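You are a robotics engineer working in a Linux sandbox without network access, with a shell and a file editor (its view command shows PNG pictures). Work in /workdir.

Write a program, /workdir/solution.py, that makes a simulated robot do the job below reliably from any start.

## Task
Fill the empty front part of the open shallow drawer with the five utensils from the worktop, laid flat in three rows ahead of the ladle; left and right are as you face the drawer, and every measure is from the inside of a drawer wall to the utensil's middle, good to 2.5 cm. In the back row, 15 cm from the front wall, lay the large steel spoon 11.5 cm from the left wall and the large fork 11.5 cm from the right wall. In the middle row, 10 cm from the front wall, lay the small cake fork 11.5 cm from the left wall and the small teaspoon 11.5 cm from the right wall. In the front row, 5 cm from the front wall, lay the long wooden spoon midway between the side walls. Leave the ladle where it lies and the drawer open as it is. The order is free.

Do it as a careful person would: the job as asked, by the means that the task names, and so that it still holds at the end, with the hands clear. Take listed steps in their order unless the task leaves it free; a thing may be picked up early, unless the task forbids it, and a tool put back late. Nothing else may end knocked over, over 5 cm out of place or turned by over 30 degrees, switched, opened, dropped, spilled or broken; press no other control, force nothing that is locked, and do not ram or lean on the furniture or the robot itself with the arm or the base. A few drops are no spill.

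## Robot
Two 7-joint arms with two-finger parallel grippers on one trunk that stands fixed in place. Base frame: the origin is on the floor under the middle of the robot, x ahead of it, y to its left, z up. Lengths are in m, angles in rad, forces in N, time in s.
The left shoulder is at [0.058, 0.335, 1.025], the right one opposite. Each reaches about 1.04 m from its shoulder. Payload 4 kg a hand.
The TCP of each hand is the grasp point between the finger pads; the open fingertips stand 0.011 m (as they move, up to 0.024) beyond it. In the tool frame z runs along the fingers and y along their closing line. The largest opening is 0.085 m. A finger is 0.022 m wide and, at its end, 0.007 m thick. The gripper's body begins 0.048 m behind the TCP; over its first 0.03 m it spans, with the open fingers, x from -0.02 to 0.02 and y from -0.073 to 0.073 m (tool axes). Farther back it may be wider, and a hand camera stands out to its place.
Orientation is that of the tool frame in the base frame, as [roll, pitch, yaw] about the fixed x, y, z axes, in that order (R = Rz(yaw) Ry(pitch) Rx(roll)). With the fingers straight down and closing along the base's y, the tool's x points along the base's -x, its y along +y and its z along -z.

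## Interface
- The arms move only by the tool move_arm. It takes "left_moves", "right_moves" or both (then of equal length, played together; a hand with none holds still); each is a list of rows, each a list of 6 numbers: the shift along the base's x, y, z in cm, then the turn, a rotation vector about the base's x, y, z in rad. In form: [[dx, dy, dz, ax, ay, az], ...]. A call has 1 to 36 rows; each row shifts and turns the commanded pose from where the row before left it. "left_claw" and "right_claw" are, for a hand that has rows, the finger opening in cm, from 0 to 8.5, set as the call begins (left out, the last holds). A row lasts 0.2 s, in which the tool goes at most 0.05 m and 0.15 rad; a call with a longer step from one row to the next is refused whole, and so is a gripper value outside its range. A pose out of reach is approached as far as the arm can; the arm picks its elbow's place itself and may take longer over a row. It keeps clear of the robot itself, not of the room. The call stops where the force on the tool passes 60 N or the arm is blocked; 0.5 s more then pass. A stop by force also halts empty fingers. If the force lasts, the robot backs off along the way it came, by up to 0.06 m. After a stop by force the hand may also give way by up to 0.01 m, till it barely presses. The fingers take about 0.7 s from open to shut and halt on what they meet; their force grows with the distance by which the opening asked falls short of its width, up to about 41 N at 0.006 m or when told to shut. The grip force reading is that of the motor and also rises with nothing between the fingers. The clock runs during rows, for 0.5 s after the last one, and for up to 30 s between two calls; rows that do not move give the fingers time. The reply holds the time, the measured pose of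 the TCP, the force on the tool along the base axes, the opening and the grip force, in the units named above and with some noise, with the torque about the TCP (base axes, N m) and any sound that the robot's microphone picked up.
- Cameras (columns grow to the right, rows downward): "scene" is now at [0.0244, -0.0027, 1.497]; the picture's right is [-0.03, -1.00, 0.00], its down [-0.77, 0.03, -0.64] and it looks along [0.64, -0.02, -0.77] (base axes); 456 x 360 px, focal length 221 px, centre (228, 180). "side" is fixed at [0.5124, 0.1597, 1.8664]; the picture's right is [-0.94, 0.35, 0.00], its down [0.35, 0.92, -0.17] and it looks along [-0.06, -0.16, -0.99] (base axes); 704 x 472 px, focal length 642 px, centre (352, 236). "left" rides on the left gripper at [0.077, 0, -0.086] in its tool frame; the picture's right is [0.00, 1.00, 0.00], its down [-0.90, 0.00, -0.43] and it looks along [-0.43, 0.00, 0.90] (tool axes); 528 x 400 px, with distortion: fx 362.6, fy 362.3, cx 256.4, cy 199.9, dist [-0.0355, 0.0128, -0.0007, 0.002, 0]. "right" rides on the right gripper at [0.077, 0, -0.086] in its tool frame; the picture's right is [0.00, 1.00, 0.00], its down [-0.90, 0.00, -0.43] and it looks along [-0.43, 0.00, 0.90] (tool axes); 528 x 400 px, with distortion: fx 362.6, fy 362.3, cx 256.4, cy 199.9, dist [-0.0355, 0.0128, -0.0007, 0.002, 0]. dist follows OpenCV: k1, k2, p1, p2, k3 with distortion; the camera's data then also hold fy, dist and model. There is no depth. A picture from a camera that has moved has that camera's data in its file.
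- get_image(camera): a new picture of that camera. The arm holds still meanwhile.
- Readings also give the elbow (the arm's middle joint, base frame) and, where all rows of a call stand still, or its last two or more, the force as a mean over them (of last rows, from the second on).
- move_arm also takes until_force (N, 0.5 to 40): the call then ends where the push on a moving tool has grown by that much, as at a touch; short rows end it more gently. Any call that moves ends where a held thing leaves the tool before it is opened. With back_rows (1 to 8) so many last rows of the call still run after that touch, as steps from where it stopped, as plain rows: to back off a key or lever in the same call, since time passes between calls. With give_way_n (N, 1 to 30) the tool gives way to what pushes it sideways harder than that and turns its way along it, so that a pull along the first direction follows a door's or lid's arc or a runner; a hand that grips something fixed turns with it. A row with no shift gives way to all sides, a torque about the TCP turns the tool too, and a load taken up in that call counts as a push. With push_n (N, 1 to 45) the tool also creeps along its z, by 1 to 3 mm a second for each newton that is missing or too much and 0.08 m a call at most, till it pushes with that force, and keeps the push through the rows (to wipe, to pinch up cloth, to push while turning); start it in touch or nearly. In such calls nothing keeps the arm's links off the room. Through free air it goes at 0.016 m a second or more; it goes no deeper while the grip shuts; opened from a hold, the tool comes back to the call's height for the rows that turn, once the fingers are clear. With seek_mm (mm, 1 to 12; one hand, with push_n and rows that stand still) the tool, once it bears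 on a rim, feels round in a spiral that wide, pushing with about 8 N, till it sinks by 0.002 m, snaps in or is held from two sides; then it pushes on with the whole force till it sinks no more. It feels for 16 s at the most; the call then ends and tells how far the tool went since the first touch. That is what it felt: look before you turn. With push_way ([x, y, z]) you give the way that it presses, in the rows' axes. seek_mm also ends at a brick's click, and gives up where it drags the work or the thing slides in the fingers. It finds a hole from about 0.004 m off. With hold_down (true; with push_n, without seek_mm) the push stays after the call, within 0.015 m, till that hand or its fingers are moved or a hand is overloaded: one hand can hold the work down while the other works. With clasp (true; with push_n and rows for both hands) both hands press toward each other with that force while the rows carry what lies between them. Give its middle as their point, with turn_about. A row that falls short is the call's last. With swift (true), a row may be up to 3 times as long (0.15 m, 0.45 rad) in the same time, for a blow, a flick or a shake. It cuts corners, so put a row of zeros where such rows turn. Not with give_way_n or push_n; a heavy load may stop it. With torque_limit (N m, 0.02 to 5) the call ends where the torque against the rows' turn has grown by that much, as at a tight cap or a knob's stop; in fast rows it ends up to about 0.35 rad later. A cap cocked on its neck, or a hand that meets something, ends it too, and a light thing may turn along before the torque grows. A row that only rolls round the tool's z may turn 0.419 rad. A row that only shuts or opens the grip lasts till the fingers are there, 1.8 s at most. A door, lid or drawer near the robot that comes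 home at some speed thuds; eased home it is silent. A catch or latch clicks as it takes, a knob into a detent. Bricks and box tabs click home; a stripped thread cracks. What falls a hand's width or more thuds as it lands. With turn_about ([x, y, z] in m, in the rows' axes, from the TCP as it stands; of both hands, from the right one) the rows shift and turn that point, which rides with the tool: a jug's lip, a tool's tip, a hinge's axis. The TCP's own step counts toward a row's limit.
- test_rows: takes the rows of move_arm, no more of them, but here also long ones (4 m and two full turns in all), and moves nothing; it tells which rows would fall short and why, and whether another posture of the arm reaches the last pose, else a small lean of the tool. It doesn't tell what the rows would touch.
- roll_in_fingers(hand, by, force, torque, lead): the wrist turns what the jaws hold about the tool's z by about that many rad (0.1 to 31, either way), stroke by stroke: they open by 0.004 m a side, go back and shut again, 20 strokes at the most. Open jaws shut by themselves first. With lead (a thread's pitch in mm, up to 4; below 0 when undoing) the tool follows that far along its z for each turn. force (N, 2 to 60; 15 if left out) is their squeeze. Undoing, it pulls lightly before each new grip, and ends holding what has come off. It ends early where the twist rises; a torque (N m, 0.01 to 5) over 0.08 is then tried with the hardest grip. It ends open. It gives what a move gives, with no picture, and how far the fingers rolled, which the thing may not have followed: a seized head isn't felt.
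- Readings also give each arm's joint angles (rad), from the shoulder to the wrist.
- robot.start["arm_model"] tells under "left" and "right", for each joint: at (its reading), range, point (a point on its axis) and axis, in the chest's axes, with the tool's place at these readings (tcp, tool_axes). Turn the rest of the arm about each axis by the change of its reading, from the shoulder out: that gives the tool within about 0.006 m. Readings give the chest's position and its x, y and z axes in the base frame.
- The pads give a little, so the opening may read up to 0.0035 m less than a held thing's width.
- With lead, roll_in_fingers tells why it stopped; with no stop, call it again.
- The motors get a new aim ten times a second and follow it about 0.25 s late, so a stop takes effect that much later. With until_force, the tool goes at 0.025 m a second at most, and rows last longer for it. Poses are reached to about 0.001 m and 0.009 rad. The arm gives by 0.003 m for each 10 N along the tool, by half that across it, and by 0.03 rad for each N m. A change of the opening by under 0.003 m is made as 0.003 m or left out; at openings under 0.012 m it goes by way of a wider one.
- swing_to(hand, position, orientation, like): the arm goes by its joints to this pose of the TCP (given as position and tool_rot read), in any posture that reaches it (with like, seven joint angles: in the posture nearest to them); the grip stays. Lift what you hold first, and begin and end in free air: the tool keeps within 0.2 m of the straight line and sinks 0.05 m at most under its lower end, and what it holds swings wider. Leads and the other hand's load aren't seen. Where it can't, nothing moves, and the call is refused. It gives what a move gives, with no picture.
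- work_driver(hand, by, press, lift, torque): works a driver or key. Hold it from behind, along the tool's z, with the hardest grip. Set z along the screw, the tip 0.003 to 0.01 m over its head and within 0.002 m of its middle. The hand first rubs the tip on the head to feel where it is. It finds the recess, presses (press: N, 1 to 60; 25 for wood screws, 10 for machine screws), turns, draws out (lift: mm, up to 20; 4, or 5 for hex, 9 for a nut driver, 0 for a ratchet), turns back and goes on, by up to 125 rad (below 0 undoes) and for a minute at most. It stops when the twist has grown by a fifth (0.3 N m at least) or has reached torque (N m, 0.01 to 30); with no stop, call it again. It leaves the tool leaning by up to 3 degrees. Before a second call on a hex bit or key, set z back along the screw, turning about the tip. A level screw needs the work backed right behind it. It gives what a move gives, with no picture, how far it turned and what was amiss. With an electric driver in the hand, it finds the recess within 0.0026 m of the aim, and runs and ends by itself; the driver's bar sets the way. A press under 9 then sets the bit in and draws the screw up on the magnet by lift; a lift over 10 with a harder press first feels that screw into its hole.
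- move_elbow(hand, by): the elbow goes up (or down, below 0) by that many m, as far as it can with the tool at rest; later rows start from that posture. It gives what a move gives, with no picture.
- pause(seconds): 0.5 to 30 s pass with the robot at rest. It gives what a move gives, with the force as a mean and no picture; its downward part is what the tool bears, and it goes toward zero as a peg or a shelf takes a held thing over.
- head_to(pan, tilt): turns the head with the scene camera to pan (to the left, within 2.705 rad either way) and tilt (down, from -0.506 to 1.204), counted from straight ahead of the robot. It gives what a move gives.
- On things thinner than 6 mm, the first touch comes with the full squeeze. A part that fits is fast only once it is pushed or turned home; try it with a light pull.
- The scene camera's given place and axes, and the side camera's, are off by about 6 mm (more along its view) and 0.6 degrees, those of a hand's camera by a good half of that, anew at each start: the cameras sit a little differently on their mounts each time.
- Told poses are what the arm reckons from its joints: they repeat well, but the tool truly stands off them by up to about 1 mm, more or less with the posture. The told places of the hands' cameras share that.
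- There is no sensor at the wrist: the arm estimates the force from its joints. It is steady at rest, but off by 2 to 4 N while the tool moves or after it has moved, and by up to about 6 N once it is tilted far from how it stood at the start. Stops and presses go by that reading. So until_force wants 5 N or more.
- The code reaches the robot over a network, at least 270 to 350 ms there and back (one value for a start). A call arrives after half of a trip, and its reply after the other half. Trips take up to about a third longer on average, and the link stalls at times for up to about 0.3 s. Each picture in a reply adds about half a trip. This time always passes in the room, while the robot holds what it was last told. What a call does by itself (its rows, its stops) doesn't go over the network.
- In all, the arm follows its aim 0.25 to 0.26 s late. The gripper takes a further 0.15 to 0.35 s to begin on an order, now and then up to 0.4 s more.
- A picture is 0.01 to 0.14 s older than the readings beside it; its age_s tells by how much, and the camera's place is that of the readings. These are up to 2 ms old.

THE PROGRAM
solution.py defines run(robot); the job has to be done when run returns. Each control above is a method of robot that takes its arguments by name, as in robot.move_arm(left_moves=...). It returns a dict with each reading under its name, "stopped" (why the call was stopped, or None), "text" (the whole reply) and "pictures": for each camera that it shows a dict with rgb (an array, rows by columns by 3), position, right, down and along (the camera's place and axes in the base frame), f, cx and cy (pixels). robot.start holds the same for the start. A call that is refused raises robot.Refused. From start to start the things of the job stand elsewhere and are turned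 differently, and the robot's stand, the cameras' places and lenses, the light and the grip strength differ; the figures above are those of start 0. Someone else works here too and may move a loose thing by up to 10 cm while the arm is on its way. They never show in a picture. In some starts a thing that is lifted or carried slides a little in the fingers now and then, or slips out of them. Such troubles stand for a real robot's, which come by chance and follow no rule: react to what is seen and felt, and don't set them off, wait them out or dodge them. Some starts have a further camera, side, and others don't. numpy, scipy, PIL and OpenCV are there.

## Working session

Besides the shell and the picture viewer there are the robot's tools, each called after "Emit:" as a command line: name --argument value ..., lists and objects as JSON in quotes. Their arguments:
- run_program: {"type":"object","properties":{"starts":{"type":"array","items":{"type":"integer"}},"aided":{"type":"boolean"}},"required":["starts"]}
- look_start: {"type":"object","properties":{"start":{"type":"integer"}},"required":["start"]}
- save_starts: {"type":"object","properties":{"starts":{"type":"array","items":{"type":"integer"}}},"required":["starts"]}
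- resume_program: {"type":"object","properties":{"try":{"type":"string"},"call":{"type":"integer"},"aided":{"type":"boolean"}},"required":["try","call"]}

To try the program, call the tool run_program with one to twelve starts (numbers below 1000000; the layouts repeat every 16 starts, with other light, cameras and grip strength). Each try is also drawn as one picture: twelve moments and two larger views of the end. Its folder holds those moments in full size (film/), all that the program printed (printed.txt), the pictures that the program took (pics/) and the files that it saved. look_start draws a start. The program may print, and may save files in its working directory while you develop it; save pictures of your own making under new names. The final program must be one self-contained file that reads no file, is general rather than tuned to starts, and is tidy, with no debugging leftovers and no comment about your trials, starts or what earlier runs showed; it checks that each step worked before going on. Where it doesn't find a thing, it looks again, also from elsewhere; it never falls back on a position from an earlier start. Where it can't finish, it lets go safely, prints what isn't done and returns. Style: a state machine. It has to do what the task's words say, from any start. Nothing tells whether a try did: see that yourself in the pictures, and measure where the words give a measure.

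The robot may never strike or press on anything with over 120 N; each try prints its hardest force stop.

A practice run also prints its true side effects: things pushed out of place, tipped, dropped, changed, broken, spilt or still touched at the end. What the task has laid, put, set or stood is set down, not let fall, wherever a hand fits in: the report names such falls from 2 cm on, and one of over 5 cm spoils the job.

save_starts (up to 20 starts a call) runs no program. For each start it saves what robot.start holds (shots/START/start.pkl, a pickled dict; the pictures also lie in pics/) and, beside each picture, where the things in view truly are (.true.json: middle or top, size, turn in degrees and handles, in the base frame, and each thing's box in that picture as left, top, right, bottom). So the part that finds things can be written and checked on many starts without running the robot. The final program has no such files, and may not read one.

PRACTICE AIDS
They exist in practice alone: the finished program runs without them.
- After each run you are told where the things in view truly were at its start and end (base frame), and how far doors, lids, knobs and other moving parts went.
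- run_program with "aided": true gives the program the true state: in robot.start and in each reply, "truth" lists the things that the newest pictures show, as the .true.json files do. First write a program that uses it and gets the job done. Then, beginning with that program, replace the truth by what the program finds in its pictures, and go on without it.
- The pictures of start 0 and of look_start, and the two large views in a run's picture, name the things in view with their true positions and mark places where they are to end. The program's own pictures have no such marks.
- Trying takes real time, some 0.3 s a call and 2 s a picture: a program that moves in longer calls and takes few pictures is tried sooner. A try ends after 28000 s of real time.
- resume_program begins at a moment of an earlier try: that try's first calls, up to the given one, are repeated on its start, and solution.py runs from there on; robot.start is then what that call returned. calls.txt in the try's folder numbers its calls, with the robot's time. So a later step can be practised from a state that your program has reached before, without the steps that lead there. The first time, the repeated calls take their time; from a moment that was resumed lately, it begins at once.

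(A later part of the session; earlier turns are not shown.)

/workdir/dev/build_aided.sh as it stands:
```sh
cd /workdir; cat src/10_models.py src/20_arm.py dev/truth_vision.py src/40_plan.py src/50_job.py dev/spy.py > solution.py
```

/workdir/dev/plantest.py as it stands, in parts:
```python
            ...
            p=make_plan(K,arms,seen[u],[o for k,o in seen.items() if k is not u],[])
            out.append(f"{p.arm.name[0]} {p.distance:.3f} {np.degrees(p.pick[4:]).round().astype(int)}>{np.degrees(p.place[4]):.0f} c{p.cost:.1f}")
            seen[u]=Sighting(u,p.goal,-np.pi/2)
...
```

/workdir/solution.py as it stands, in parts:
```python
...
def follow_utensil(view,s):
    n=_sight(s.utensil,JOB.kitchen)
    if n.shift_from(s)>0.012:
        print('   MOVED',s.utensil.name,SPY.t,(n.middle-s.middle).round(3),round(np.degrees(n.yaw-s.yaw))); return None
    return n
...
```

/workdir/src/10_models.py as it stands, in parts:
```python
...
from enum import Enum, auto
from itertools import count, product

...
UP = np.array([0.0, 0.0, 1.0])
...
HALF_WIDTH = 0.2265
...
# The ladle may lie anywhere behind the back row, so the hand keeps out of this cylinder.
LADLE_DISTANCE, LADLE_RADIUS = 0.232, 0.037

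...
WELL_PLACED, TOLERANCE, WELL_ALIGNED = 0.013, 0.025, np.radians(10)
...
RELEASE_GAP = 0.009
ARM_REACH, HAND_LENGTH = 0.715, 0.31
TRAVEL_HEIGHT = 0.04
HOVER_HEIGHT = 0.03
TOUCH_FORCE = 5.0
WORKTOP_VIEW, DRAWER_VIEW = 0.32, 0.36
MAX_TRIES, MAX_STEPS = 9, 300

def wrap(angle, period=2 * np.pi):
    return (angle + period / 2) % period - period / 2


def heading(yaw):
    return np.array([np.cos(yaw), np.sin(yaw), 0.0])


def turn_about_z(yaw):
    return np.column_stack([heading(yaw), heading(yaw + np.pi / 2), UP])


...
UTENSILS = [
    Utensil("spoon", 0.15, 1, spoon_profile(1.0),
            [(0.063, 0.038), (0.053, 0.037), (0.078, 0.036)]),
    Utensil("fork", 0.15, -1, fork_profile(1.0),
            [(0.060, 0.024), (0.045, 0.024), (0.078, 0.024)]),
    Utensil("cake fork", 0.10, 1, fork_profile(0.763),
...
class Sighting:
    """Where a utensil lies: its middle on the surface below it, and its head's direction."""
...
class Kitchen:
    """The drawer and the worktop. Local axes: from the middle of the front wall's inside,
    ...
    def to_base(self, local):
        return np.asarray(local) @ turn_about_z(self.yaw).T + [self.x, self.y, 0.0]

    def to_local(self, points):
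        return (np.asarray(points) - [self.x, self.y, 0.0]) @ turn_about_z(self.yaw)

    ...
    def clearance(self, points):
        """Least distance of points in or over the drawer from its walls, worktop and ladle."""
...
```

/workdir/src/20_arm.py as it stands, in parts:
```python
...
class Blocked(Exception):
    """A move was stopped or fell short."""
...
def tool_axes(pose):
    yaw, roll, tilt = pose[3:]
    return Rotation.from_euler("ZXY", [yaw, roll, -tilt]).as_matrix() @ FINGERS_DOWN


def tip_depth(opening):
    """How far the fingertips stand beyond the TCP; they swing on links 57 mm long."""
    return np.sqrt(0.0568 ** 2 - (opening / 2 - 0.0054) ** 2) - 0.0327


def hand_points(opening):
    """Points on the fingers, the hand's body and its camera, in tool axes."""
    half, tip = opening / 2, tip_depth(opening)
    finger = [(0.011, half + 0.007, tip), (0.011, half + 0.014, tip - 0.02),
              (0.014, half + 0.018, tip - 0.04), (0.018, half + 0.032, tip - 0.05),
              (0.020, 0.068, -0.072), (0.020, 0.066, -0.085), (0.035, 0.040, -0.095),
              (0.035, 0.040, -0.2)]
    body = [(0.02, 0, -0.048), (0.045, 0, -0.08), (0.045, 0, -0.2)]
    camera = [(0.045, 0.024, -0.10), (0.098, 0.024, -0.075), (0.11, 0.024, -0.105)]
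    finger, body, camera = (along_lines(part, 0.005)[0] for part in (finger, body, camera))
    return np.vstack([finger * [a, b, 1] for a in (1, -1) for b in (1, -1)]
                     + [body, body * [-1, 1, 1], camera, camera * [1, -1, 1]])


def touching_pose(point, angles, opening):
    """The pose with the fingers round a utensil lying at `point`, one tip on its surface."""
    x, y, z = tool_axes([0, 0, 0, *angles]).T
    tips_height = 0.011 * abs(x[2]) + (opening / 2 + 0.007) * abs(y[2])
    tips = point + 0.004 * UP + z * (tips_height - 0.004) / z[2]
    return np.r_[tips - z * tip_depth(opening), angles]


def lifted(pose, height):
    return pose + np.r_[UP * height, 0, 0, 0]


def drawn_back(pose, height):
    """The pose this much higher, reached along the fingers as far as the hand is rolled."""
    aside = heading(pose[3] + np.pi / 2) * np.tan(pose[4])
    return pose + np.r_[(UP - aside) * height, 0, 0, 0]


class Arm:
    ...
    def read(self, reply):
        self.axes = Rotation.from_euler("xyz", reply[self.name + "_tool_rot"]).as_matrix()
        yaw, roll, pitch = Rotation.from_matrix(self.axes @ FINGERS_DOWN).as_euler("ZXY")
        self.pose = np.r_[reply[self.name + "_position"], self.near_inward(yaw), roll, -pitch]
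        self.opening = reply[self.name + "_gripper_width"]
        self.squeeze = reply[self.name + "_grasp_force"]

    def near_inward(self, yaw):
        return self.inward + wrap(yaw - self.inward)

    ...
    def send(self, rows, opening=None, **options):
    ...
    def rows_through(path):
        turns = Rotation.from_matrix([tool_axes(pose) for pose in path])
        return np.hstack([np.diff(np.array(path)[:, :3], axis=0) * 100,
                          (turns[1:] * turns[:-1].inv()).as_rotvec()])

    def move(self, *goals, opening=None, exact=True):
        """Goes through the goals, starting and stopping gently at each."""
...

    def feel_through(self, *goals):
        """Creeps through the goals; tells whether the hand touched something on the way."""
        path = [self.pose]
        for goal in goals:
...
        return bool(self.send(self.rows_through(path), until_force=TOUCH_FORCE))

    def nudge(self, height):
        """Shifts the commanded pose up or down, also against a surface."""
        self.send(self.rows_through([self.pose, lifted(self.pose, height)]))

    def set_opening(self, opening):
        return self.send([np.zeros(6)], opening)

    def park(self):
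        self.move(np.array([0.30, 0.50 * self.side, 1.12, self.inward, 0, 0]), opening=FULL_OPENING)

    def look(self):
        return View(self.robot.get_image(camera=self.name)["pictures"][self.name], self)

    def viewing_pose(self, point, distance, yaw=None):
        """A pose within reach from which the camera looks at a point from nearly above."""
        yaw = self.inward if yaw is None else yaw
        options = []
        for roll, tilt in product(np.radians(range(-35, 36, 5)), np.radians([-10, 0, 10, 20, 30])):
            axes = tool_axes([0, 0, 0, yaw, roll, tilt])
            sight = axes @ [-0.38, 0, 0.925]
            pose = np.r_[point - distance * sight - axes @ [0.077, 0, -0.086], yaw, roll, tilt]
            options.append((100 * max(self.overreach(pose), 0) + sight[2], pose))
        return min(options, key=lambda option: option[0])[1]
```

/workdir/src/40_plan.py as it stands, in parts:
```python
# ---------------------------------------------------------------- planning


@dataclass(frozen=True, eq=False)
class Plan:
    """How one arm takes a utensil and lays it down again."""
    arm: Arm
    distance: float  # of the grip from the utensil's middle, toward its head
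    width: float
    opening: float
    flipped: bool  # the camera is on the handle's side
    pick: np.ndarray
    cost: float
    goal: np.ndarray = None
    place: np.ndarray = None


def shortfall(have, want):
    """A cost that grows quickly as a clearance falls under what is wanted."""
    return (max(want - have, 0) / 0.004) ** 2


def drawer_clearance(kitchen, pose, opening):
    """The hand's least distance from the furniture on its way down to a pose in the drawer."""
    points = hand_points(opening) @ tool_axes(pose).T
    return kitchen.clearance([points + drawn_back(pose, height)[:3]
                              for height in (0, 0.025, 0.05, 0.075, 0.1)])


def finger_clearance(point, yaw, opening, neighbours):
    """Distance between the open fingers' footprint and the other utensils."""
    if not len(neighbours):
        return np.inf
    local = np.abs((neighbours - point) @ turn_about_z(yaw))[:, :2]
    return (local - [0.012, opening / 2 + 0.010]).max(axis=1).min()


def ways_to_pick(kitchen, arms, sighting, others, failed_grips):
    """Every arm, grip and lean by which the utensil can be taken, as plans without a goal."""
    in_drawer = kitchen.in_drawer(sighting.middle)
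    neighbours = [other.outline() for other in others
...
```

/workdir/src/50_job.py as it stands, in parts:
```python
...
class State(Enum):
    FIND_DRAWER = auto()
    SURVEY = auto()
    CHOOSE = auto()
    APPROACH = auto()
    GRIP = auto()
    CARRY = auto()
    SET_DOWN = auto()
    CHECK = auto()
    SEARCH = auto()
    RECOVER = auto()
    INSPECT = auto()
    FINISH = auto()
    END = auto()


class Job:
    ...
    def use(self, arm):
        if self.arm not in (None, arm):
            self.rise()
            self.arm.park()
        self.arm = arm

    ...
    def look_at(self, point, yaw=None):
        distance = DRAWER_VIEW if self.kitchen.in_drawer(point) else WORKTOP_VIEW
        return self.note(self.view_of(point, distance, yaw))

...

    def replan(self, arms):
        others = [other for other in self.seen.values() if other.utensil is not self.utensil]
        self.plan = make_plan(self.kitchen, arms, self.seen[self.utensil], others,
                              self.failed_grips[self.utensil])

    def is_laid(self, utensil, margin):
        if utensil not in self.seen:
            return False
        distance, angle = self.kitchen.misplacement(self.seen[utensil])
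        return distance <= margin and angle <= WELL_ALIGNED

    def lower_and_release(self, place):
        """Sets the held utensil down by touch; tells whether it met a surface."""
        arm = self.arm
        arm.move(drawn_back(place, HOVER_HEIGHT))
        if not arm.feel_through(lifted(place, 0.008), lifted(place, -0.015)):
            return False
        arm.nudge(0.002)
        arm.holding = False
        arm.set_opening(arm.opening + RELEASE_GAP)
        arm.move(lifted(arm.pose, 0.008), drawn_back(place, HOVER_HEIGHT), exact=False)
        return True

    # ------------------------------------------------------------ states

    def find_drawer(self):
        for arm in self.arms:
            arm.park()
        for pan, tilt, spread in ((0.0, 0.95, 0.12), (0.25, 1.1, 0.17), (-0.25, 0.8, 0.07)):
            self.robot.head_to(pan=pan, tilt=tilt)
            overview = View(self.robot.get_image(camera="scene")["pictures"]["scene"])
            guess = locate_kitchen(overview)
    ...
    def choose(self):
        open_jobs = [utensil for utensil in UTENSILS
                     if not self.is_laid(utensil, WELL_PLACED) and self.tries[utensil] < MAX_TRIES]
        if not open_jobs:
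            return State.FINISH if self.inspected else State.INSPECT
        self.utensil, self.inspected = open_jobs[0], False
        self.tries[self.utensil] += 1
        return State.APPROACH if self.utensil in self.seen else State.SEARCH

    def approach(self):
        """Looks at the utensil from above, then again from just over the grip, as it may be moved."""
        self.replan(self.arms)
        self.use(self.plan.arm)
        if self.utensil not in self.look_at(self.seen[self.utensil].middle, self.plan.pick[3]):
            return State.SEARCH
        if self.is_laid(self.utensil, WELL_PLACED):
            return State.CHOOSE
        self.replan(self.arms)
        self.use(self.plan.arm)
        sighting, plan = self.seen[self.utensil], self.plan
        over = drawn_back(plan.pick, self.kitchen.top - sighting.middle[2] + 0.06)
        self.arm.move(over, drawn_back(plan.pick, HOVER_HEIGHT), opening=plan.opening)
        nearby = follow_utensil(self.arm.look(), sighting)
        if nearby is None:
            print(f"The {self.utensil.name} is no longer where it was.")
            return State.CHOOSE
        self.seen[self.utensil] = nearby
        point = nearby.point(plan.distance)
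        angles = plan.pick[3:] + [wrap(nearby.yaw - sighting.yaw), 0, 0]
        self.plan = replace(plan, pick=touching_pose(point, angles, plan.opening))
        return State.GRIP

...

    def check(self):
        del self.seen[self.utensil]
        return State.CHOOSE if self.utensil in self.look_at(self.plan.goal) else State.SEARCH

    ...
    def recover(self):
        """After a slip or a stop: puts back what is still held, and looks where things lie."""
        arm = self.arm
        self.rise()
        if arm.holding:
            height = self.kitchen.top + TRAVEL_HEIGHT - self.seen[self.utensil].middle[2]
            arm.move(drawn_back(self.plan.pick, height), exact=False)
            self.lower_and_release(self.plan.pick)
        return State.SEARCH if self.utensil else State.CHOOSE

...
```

View /workdir/dev/a.png

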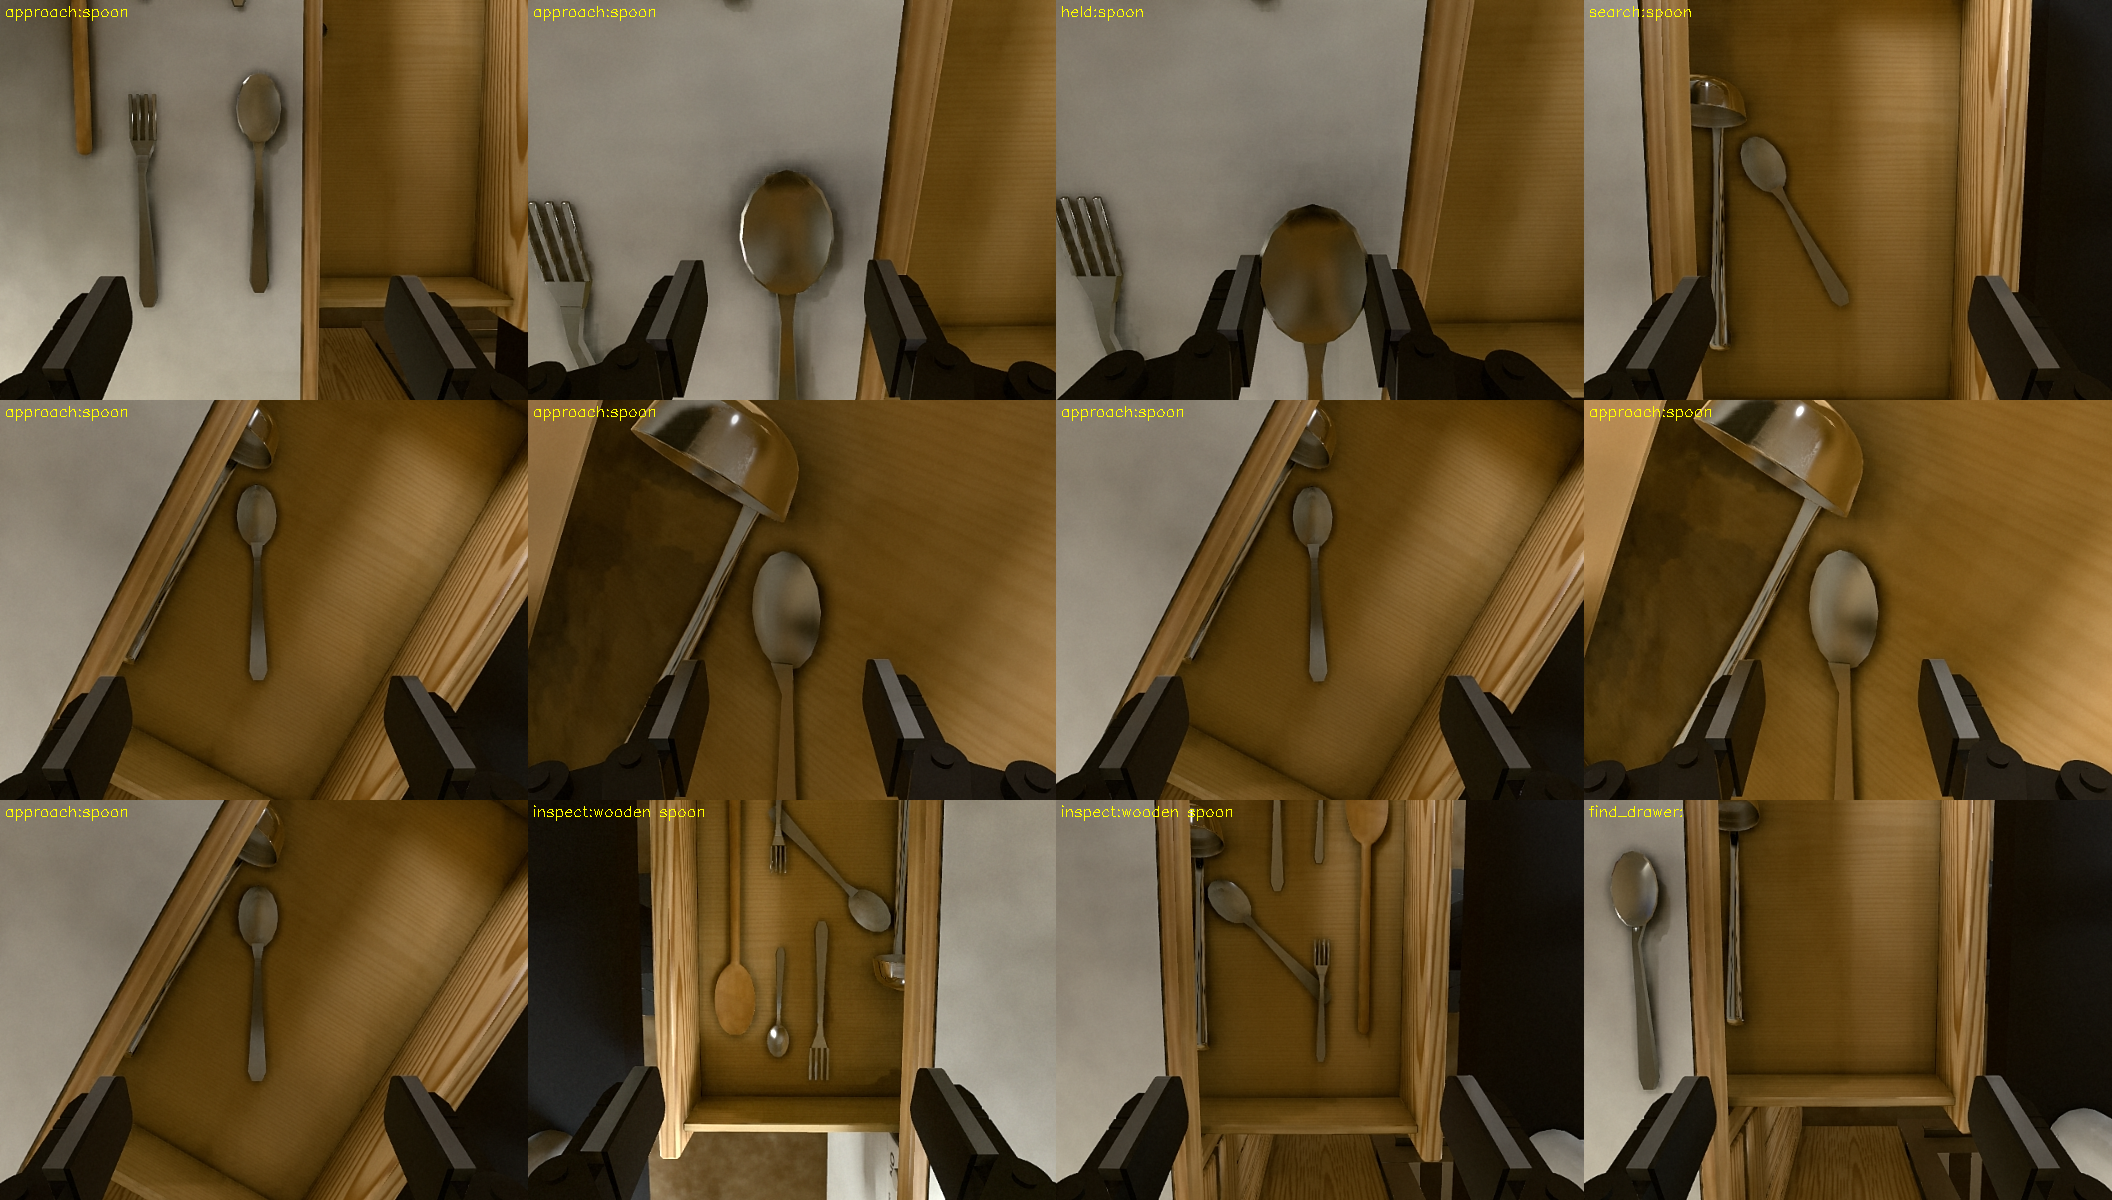

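```bash
cd /workdir && python3 - <<'EOF'
p='src/10_models.py'; s=open(p).read()
s=s.replace('LADLE_DISTANCE, LADLE_RADIUS = 0.232, 0.037','LADLE_DISTANCE, LADLE_RADIUS = 0.235, 0.03')
s=s.replace('TRAVEL_HEIGHT = 0.04\n','TRAVEL_HEIGHT = 0.035\n').replace('TOUCH_FORCE = 5.0','TOUCH_FORCE = 6.0')
s=s.replace('MAX_TRIES, MAX_STEPS = 9, 300','AWKWARD = 6.0  # the cost of a plan from which on the utensil is first slid to a better place\nMAX_TRIES, MAX_STEPS = 12, 400')
open(p,'w').write(s)

p='src/20_arm.py'; s=open(p).read()
s=s.replace('''    """The pose this much higher, reached along the fingers as far as the hand is rolled."""
    aside = heading(pose[3] + np.pi / 2) * np.tan(pose[4])
    return pose + np.r_[(UP - aside) * height, 0, 0, 0]
''','''    """The pose this much higher, following the hand's lean toward or away from the robot."""
    fingers = tool_axes(pose)[:, 2]
    return pose + height * np.array([fingers[0] / fingers[2], 0, 1, 0, 0, 0])
''')
a=s.index('    def feel_through'); b=s.index('    def set_opening')
s=s[:a]+'''    def nudge(self, height):
        """Shifts the commanded pose up or down, also against a surface."""
        self.send(self.rows_through([self.pose, lifted(self.pose, height)]))

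    def press_on(self, pose):
        """Creeps down through the pose until the hand is borne, and leaves it pressing lightly.

        The force reading can feign a touch, so a touch counts only if a small push further
        does not lower the hand. Tells whether there was one.
        """
        for _ in range(5):
            path = [self.pose]
            for goal in (lifted(pose, 0.008), lifted(pose, -0.015)):
                if goal[2] < self.pose[2] - 0.001:
                    steps = min(18, int(np.linalg.norm((goal - path[-1])[:3]) / 0.004) + 1)
                    path += list(np.linspace(path[-1], goal, steps + 1)[1:])
            if len(path) == 1 or not self.send(self.rows_through(path), until_force=TOUCH_FORCE):
                return False
            height = self.pose[2]
            self.nudge(-PRESS_DEPTH)
            if height - self.pose[2] < 0.6 * PRESS_DEPTH:
                return True
        return False

'''+s[b:]
open(p,'w').write(s)
p='src/10_models.py'; s=open(p).read()
s=s.replace('TOUCH_FORCE = 6.0','TOUCH_FORCE, PRESS_DEPTH = 6.0, 0.003')
open(p,'w').write(s)

open('src/40_plan.py','w').write('''# ---------------------------------------------------------------- planning


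@dataclass(frozen=True, eq=False)
class Plan:
    """How one arm takes a utensil and lays it down again."""
    arm: Arm
    distance: float  # of the grip from the utensil's middle, toward its head
    width: float
    opening: float
    flipped: bool  # the camera is on the handle's side
    pick: np.ndarray
    cost: float
    goal: np.ndarray = None
    place: np.ndarray = None


def shortfall(have, want):
    """A cost that grows quickly as a clearance falls under what is wanted."""
    return (np.maximum(want - have, 0) / 0.004) ** 2


def hand_clearance(kitchen, pose, opening, heights=(0, 0.025, 0.05, 0.075, 0.1)):
    """The hand's least distance from the furniture on its way down to a pose in the drawer."""
    points = hand_points(opening) @ tool_axes(pose).T
    return kitchen.clearance([points + drawn_back(pose, height)[:3] for height in heights])


def finger_clearance(point, yaw, opening, neighbours):
    """Distance between the open fingers' footprint and the other utensils."""
    local = np.abs((neighbours - point) @ turn_about_z(yaw))[:, :2]
    return (local - [0.012, opening / 2 + 0.010]).max(axis=1).min(initial=1.0)


def outlines_beside(kitchen, point, sightings):
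    """Points on the outlines of the utensils that lie on the same surface as the point."""
    return np.vstack([np.empty((0, 3))] + [
        sighting.outline() for sighting in sightings
        if kitchen.in_drawer(sighting.middle) == kitchen.in_drawer(point)])


def ways_to_pick(kitchen, arms, sighting, neighbours, failed_grips):
    """Every arm, grip and lean by which the utensil can be taken, as plans without a goal."""
    for rank, (distance, width) in enumerate(sighting.utensil.grips):
        point = sighting.point(distance)
        crowding, opening = min(
            (shortfall(finger_clearance(point, sighting.yaw, width + gap, neighbours), 0.005)
             + 0.2 * shortfall(gap, 0.018), width + gap) for gap in (0.009, 0.012, 0.015, 0.018))
        grip_cost = 0.5 * rank + crowding + 1.5 * failed_grips.count(distance)
        if not kitchen.in_drawer(point):
            grip_cost += shortfall(kitchen.to_local(point)[0], kitchen.edge + 0.005)
        for arm, flipped in product(arms, (False, True)):
            yaw = arm.near_inward(sighting.yaw + flipped * np.pi)
            if abs(yaw - arm.inward) > np.radians(100):
                continue
            for roll, tilt in product(np.radians(range(-24, 25, 4)), np.radians(range(-24, 25, 8))):
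                pick = touching_pose(point, (yaw, roll, tilt), opening)
                overreach = arm.overreach(drawn_back(pick, TRAVEL_HEIGHT))
                # A lean lifts part of the fingertips off the surface, the more so on a wide grip.
                cost = (grip_cost + shortfall(-overreach, 0.0) + 2 * overreach
                        + abs(tilt) + (3 * tilt) ** 2
                        + 2 * abs(roll) + (roll * (width + 0.007) / 0.004) ** 2)
                yield Plan(arm, distance, width, opening, flipped, pick, cost)


def way_to_place(kitchen, plan, goal, rolls):
    """The cost and pose of laying a utensil down, rolled no more than the furniture demands."""
    yaw = plan.arm.inward + kitchen.yaw
    point = goal + heading(yaw) * (-plan.distance if plan.flipped else plan.distance)
    options = []
    for roll in rolls:
        place = touching_pose(point, (yaw, roll, plan.pick[5]), plan.width)
        cost = shortfall(-plan.arm.overreach(place), 0.0) + 2 * abs(roll)
        if kitchen.in_drawer(goal):
            cost += shortfall(hand_clearance(kitchen, place, plan.width + RELEASE_GAP), 0.015)
        options.append((cost, place))
    return min(options, key=lambda option: option[0])


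def best_plan(kitchen, picks, sighting, goal):
    best, placings = None, {}
    for plan in picks:
        if best is not None and plan.cost > min(best.cost, AWKWARD):
            break
        rolls = np.radians(range(-24, 25, 4)) if sighting.utensil.settles else [plan.pick[4]]
        key = plan.arm.name, plan.distance, plan.flipped, plan.pick[5], rolls[0]
        if key not in placings:
            placings[key] = way_to_place(kitchen, plan, goal, rolls)
        cost, place = placings[key]
        if kitchen.in_drawer(sighting.middle):
            halfway = lifted((plan.pick + place) / 2, TRAVEL_HEIGHT)
            cost += shortfall(min(hand_clearance(kitchen, plan.pick, plan.opening),
                                  hand_clearance(kitchen, halfway, plan.width, [0])), 0.012)
        if best is None or plan.cost + cost < best.cost:
            best = replace(plan, cost=plan.cost + cost, goal=goal, place=place)
    return best


def free_spot(kitchen, sighting, others):
    """A place at the worktop's front where a utensil can lie along the edge, clear of others."""
    def cost(spot):
        outline = Sighting(sighting.utensil, spot, kitchen.yaw - np.pi / 2).outline()
        gap = cdist(outline, outlines_beside(kitchen, spot, others)).min(initial=1.0)
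        return shortfall(gap, 0.03) + np.linalg.norm(spot - sighting.middle)

    return min((kitchen.to_base([kitchen.edge + 0.055, v, kitchen.top])
                for v in (-0.3, -0.2, -0.12, 0.12, 0.2, 0.3)), key=cost)


def make_plan(kitchen, arms, sighting, others, failed_grips):
    """The best way to lay a utensil at its goal. One that does not settle has to be taken with
    the lean with which it is laid; if it lies too far off for that, it is first brought nearer."""
    neighbours = outlines_beside(kitchen, sighting.middle, others)
    picks = sorted(ways_to_pick(kitchen, arms, sighting, neighbours, failed_grips),
                   key=lambda plan: plan.cost)
    plan = best_plan(kitchen, picks, sighting, kitchen.goal(sighting.utensil))
    if plan.cost > AWKWARD and not (sighting.utensil.settles or kitchen.in_drawer(sighting.middle)):
        return best_plan(kitchen, picks, sighting, free_spot(kitchen, sighting, others))
    return plan


def roomier_shift(kitchen, sighting, neighbours):
    """A short shift after which there is room for the hand at the utensil's grip."""
    in_drawer = kitchen.in_drawer(sighting.middle)
    distance, width = sighting.utensil.grips[0]
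    low, high = (0.08, 0.14) if in_drawer else (kitchen.edge + 0.05, kitchen.edge + 0.14)

    def cost(shift):
        point, outline = sighting.point(distance) + shift, sighting.outline() + shift
        u, v, _ = kitchen.to_local(point)
        total = 100 * max(low - u, u - high, 0) + 10 * np.linalg.norm(shift)
        total += min(shortfall(finger_clearance(point, sighting.yaw, width + 0.015, neighbours), 0.005), 4)
        total += min(shortfall(cdist(outline, neighbours).min(initial=1.0), 0.008), 2)
        if in_drawer:
            local = kitchen.to_local(outline)
            total += (100 * max(abs(v) - 0.15, 0) + 3 * shortfall(local[:, 0].min(), 0.008)
                      + 3 * shortfall(HALF_WIDTH - np.abs(local[:, 1]).max(), 0.008))
        return total

    steps = np.arange(-0.06, 0.061, 0.015)
    return min((np.array([x, y, 0.0]) for x, y in product(steps, steps) if np.hypot(x, y) > 0.02),
               key=cost)


def plan_slide(kitchen, arms, sighting, others):
    """The arm and the two poses by which shut fingertips slide a utensil to a roomier place."""
    neighbours = outlines_beside(kitchen, sighting.middle, others)
    shift = np.r_[roomier_shift(kitchen, sighting, neighbours), 0, 0, 0]
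    leans = [(0, 0)] + [pair for lean in (-0.45, -0.3, -0.15, 0.15, 0.3, 0.45)
                        for pair in ((lean, 0), (0, lean))]
    options = []
    for share in (0.0, -0.15, -0.3, -0.42, 0.33):
        point = sighting.point(share * sighting.utensil.length)
        point_cost = 3 * abs(share) + shortfall(cdist([point], neighbours).min(initial=1.0), 0.016)
        if not kitchen.in_drawer(point):
            point_cost += shortfall(kitchen.to_local(point)[0], kitchen.edge + 0.01)
        for arm, turn, (roll, tilt) in product(arms, np.radians([-90, -45, 0, 45, 90]), leans):
            pose = pressing_pose(point + 0.006 * UP, (arm.inward + turn, roll, tilt))
            overreach = arm.overreach(drawn_back(pose, TRAVEL_HEIGHT))
            cost = (point_cost + shortfall(-overreach, 0.0) + 2 * overreach
                    + 4 * abs(roll + tilt) + 0.2 * abs(turn))
            options.append((cost, arm, pose))

    best = (np.inf, None, None)
    for cost, arm, pose in sorted(options, key=lambda option: option[0]):
        if cost > best[0]:
            break
        if kitchen.in_drawer(sighting.middle):
            cost += shortfall(min(hand_clearance(kitchen, end, 0.0)
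                                  for end in (pose, pose + shift)), 0.012)
        if cost < best[0]:
            best = cost, arm, pose
    cost, arm, pose = best
    return (arm, pose, pose + shift) if cost < 3 * AWKWARD else None


''')
p='src/20_arm.py'; s=open(p).read()
s=s.replace('''def lifted(pose, height):''','''def pressing_pose(point, angles):
    """The pose with the lowest edge of the shut fingertips at `point`."""
    axes = tool_axes([0, 0, 0, *angles])
    edge = np.r_[-np.sign(axes[2, :2].round(3)) * [0.011, 0.007], tip_depth(0.0)]
    return np.r_[point - axes @ edge, angles]


def lifted(pose, height):''')
s=s.replace('def hand_points(opening):','@lru_cache(maxsize=None)\ndef hand_points(opening):')
open(p,'w').write(s)
p='src/10_models.py'; s=open(p).read()
s=s.replace('from itertools import','from functools import lru_cache\nfrom itertools import')
open(p,'w').write(s)

p='src/50_job.py'; s=open(p).read()
s=s.replace('    GRIP = auto()\n','    SLIDE = auto()\n    GRIP = auto()\n')
s=s.replace('''    def replan(self, arms):
        others = [other for other in self.seen.values() if other.utensil is not self.utensil]
        self.plan = make_plan(self.kitchen, arms, self.seen[self.utensil], others,
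                              self.failed_grips[self.utensil])
''','''    def others(self):
        return [other for other in self.seen.values() if other.utensil is not self.utensil]

    def replan(self):
        self.plan = make_plan(self.kitchen, self.arms, self.seen[self.utensil], self.others(),
                              self.failed_grips[self.utensil])
        self.use(self.plan.arm)

    def descend_over(self, pose, opening):
        """Brings the empty hand from above the worktop's level to just over a pose."""
        over = drawn_back(pose, self.kitchen.top + 0.08 - pose[2])
        self.arm.move(over, drawn_back(pose, HOVER_HEIGHT), opening=opening)
''')
a=s.index('    def lower_and_release'); b=s.index('    # ------------------------------------------------------------ states')
s=s[:a]+'''    def lower_and_release(self, place):
        """Sets the held utensil down by touch; tells whether it met a surface."""
        arm = self.arm
        if not arm.press_on(place):
            return False
        arm.nudge(PRESS_DEPTH + 0.001)
        arm.holding = False
        arm.set_opening(arm.opening + RELEASE_GAP)
        arm.move(lifted(arm.pose, 0.008), drawn_back(place, HOVER_HEIGHT), exact=False)
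        return True

'''+s[b:]
s=s.replace('''        self.utensil, self.inspected = open_jobs[0], False
''','''        if self.utensil not in open_jobs:
            self.utensil = open_jobs[0]
        self.inspected = False
''')
a=s.index('        self.replan(self.arms)'); b=s.index('    def check(self)')
s=s[:a]+'''        self.replan()
        if self.utensil not in self.look_at(self.seen[self.utensil].middle, self.plan.pick[3]):
            return State.SEARCH
        if self.is_laid(self.utensil, WELL_PLACED):
            return State.CHOOSE
        self.replan()
        sighting, plan = self.seen[self.utensil], self.plan
        if plan.cost > AWKWARD:
            return State.SLIDE
        self.descend_over(plan.pick, plan.opening)
        nearby = follow_utensil(self.arm.look(), sighting)
        if nearby is None:
            print(f"The {self.utensil.name} is no longer where it was.")
            return State.CHOOSE
        self.seen[self.utensil] = nearby
        point = nearby.point(plan.distance)
        angles = plan.pick[3:] + [wrap(nearby.yaw - sighting.yaw), 0, 0]
        self.plan = replace(plan, pick=touching_pose(point, angles, plan.opening))
        return State.GRIP

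    def slide(self):
        """Slides a utensil that cannot be gripped where it lies, under a light fingertip."""
        sighting = self.seen[self.utensil]
        way = plan_slide(self.kitchen, self.arms, sighting, self.others())
        if way is None:
            print(f"The {self.utensil.name} lies out of the hands' reach.")
            self.tries[self.utensil] = MAX_TRIES
            return State.CHOOSE
        arm, start, end = way
        self.use(arm)
        self.descend_over(start, 0.0)
        if arm.press_on(start):
            arm.nudge(0.001)
            arm.send(arm.rows_through(np.linspace(start, end, 13)))
            arm.move(lifted(arm.pose, 0.012), exact=False)
            self.seen[self.utensil] = replace(sighting, middle=sighting.middle + (end - start)[:3])
        self.failed_grips[self.utensil].clear()
        return State.CHOOSE

    def grip(self):
        arm, plan = self.arm, self.plan
        arm.move(drawn_back(plan.pick, 0.016))
        if arm.press_on(plan.pick):
            error = arm.pose[2] - plan.pick[2]
            if abs(plan.pick[4]) > 0.01:
                # The fingers close in the rolled plane, so the lower one has to follow the surface.
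                arm.nudge((plan.width - plan.opening) / 2 * abs(np.sin(plan.pick[4])))
            arm.set_opening(0.0)
            if abs(arm.opening - plan.width + 0.001) < 0.004:
                arm.holding = True
                return State.CARRY
            arm.nudge(PRESS_DEPTH + 0.002)
            arm.set_opening(plan.opening)
        print(f"The grip on the {self.utensil.name} failed.")
        self.failed_grips[self.utensil].append(plan.distance)
        return State.CHOOSE

    def carry(self):
        """Carries the utensil low, and leaves the worktop only where the drawer is below."""
        arm, plan, kitchen = self.arm, self.plan, self.kitchen
        level = self.seen[self.utensil].middle[2] - plan.goal[2] + TRAVEL_HEIGHT
        arm.move(lifted(plan.pick, 0.012), drawn_back(plan.pick, TRAVEL_HEIGHT), exact=False)
        over = drawn_back(plan.place, level)
        if level > 2 * TRAVEL_HEIGHT:
            brink = brink_pose(kitchen, arm, over)
            arm.move(brink, exact=False)
            over[:3] += heading(kitchen.yaw + np.pi / 2) * (
                kitchen.to_local(brink[:3])[1] - kitchen.to_local(over[:3])[1])
        arm.move(over, drawn_back(plan.place, HOVER_HEIGHT))
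        return State.SET_DOWN

    def set_down(self):
        if not self.lower_and_release(self.plan.place):
            raise Blocked("nothing was felt under the utensil")
        return State.CHECK

'''+s[b:]
s=s.replace('''            height = self.kitchen.top + TRAVEL_HEIGHT - self.seen[self.utensil].middle[2]
            arm.move(drawn_back(self.plan.pick, height), exact=False)
''','''            self.descend_over(self.plan.pick, None)
''')
open(p,'w').write(s)
p='src/40_plan.py'; s=open(p).read()
s=s.replace('''def roomier_shift(''','''def brink_pose(kitchen, arm, over):
    """The last pose above the worktop, as nearly behind the pose over the goal as reach allows."""
    _, v, z = kitchen.to_local(over[:3])
    for shift in np.arange(0, 0.15, 0.01):
        pose = np.r_[kitchen.to_base([kitchen.edge + 0.04, v + shift * arm.side, z]), over[3:]]
        if arm.overreach(pose) < 0:
            break
    return pose


def roomier_shift(''')
open(p,'w').write(s)
EOF
sh dev/build_aided.sh; python3 dev/plantest.py | cut -d'|' -f4- | head -8
cat > dev/slidetest.py <<'EOF'
import sys,time; sys.path.insert(0,'/workdir'); sys.path.insert(0,'/workdir/dev')
from solution import *
from truth import things,start
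class R: pass
r=R(); r.start=start(11); arms=[Arm(r,'left'),Arm(r,'right')]
K=Kitchen(0.261,0.0,0.0,0.764,0.9,0.22); rng=np.random.default_rng(0)
for k in range(40):
    i=rng.integers(5); u=UTENSILS[i]
    while True:
        s=Sighting(u,K.to_base([rng.uniform(0.01,0.22),rng.uniform(-0.18,0.18),K.floor]),-np.pi/2+rng.normal()*0.6)
        l=K.to_local(s.outline())
        if l[:,0].min()>0 and np.abs(l[:,1]).max()<HALF_WIDTH and l[:,0].max()<0.23: break
    others=[Sighting(o,K.goal(o),-np.pi/2) for o in UTENSILS[:i]]
    out=f'{u.name:12s} {K.to_local(s.middle)[:2].round(3)} {np.degrees(s.yaw):.0f}:'; t0=time.time()
    for it in range(4):
        p=make_plan(K,arms,s,others,[]); out+=f' c{p.cost:.1f}'
        if p.cost<=AWKWARD: out+=f' grip {p.arm.name[0]} {p.distance} {np.degrees(p.pick[3:]).round()}'; break
        w=plan_slide(K,arms,s,others)
        if w is None: out+=' NONE'; break
        out+=f' slide {np.degrees(w[1][3:]).round().astype(int)} {(w[2]-w[1])[:2].round(3)}'
        s=replace(s,middle=s.middle+(w[2]-w[1])[:3])
    print(out,round(time.time()-t0,1))
EOF
python3 dev/slidetest.py
```

```text
 r 0.044 [0 0]>0 c-0.2 | r 0.030 [-4  8]>-4 c0.7 | r 0.030 [16  0]>16 c2.9 0.5
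 r 0.044 [0 0]>0 c0.2 | r 0.030 [-8  8]>-8 c1.4 | r 0.030 [16  0]>16 c3.0 0.4
 r 0.044 [0 0]>0 c-0.1 | l 0.000 [4 8]>4 c1.2 | l 0.030 [-16   0]>-16 c3.0 0.5
 r 0.044 [0 0]>0 c-0.1 | r 0.030 [-8  8]>-8 c1.3 | l 0.030 [-16   0]>-16 c3.0 0.5
 r 0.044 [0 0]>0 c-0.0 | l 0.030 [ 8 16]>8 c2.0 | l 0.030 [-16   0]>-16 c3.1 0.4
 r 0.044 [0 0]>0 c-0.2 | r 0.030 [0 8]>0 c0.3 | l 0.030 [-16   0]>-16 c3.0 0.5
 r 0.044 [0 0]>0 c-0.2 | r 0.030 [0 0]>0 c-0.1 | l 0.030 [-16   0]>-16 c2.9 0.6
 r 0.044 [0 0]>0 c-0.1 | l 0.000 [4 8]>4 c1.3 | l 0.030 [-16   0]>-16 c3.0 0.4
wooden spoon [ 0.12  -0.068] -112: c45.0 slide [90  0  0] [0.   0.06] c4.3 grip r 0.03 [68. 16.  8.] 0.4
teaspoon     [ 0.13  -0.064] -44: c9.0 slide [135   0   0] [-0.06  0.  ] c-0.6 grip r 0.044 [136.   0.   0.] 0.1
cake fork    [0.092 0.14 ] -40: c0.8 grip l 0.0 [-40.   0.   0.] 0.0
fork         [ 0.141 -0.15 ] -45: c3.6 grip r 0.045 [135.  -4. -24.] 0.4
cake fork    [0.06  0.136] -67: c-0.3 grip l 0.047 [-67.  -4.   0.] 0.1
teaspoon     [ 0.081 -0.126] -75: c-0.7 grip r 0.044 [105.   0.   0.] 0.0
wooden spoon [0.164 0.041] -77: c41.2 slide [ 90 -26   0] [-0.06  -0.015] c3.9 grip l 0.03 [-77. -12.   0.] 0.8
teaspoon     [0.118 0.154] -116: c11.0 slide [-90   0   0] [-0.045  0.   ] c2.2 grip l 0.044 [-116.   -8.   16.] 0.4
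cake fork    [0.213 0.022] -87: c65.1 NONE 1.4
wooden spoon [ 0.036 -0.076] -81: c4.0 grip r 0.03 [99. 16. 16.] 0.6
wooden spoon [0.18  0.022] -81: c46.2 slide [-90  26   0] [-0.06  0.  ] c13.3 slide [-90   0   0] [-0.015 -0.015] c3.8 grip r 0.03 [99. 12.  0.] 1.2
cake fork    [0.097 0.115] -90: c-0.6 grip l 0.047 [-90.   0.   0.] 0.0
teaspoon     [0.088 0.019] -171: c-0.2 grip l 0.044 [-171.    0.    8.] 0.1
wooden spoon [0.068 0.073] -108: c2.7 grip l 0.03 [-108.  -16.    0.] 0.3
teaspoon     [ 0.192 -0.159] -94: c17.1 slide [ 90 -26   0] [0.   0.06] c17.1 slide [ 90 -26   0] [0.   0.03] c17.2 slide [ 90 -26   0] [0.   0.03] c17.2 slide [ 90 -26   0] [ 0.   -0.03] 4.6
spoon        [ 0.1   -0.004] -72: c-0.3 grip r 0.063 [108.   0.   0.] 0.0
teaspoon     [ 0.075 -0.083] -28: c-0.5 grip r 0.044 [152.   0.   0.] 0.0
teaspoon     [0.195 0.112] -77: c23.6 slide [-90  26   0] [-0.015 -0.06 ] c41.3 slide [-180    0   -9] [-0.06  -0.015] c-0.1 grip r 0.044 [103.   0.   0.] 1.8
cake fork    [ 0.062 -0.129] -97: c1.5 grip r 0.047 [83. 12.  0.] 0.4
wooden spoon [ 0.134 -0.065] -106: c16.9 slide [90  0  0] [-0.015  0.06 ] c4.0 grip r 0.03 [74. 16. 16.] 0.5
fork         [ 0.114 -0.121] -67: c-0.1 grip r 0.06 [113.   0.  -8.] 0.1
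teaspoon     [0.077 0.076] -56: c5.6 grip l 0.0 [-56.   0.   0.] 0.0
teaspoon     [ 0.176 -0.147] -114: c13.6 slide [ 90 -26   0] [-0.06   0.045] c-0.7 grip r 0.044 [66.  0.  0.] 0.5
cake fork    [ 0.178 -0.007] -129: c4.6 grip r 0.0 [ 51. -12.  24.] 0.2
cake fork    [0.148 0.149] -107: c12.0 slide [-90   0   0] [-0.045 -0.015] c-0.6 grip l 0.047 [-107.    0.    0.] 0.1
teaspoon     [ 0.185 -0.043] -103: c8.3 slide [ 90 -26   0] [-0.06  -0.015] c1.3 grip r 0.052 [77.  0.  0.] 0.7
teaspoon     [ 0.174 -0.005] -83: c5.2 grip r 0.0 [ 97. -20.   0.] 0.2
wooden spoon [0.098 0.015] -127: c2.6 grip r 0.03 [53. 16.  0.] 0.3
wooden spoon [ 0.129 -0.006] -84: c15.5 slide [90  0  0] [-0.03   0.015] c3.0 grip l 0.03 [-84. -16.   8.] 0.6
cake fork    [0.047 0.063] -109: c3.2 grip l 0.0 [-109.  -12.   16.] 0.6
teaspoon     [ 0.208 -0.108] -94: c62.6 NONE 1.2
fork         [ 0.015 -0.121] -88: c23.7 slide [90 26  0] [0.06  0.045] c-0.1 grip r 0.06 [92.  0.  0.] 1.2
spoon        [ 0.127 -0.1  ] -68: c0.9 grip r 0.063 [112.  -4.  -8.] 0.2
teaspoon     [0.146 0.04 ] -49: c4.9 grip l 0.044 [-49.   8.  24.] 0.3
teaspoon     [ 0.131 -0.038] -40: c9.9 slide [180   0   0] [-0.06  0.  ] c-0.6 grip r 0.044 [140.   0.   0.] 0.1
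fork         [ 0.156 -0.131] -77: c4.3 grip r 0.045 [103. -12. -16.] 0.4
spoon        [ 0.132 -0.111] -137: c-0.4 grip r 0.063 [43.  0.  0.] 0.0
teaspoon     [ 0.033 -0.017] -103: c4.9 grip l 0.0 [-103.  -20.   16.] 0.5
wooden spoon [0.169 0.069] -107: c44.2 slide [-90  26   0] [-0.045 -0.045] c4.6 grip r 0.045 [73. 16. 16.] 0.7
fork         [0.066 0.119] -102: c3.3 grip l 0.045 [-102.   -8.   16.] 0.4
```

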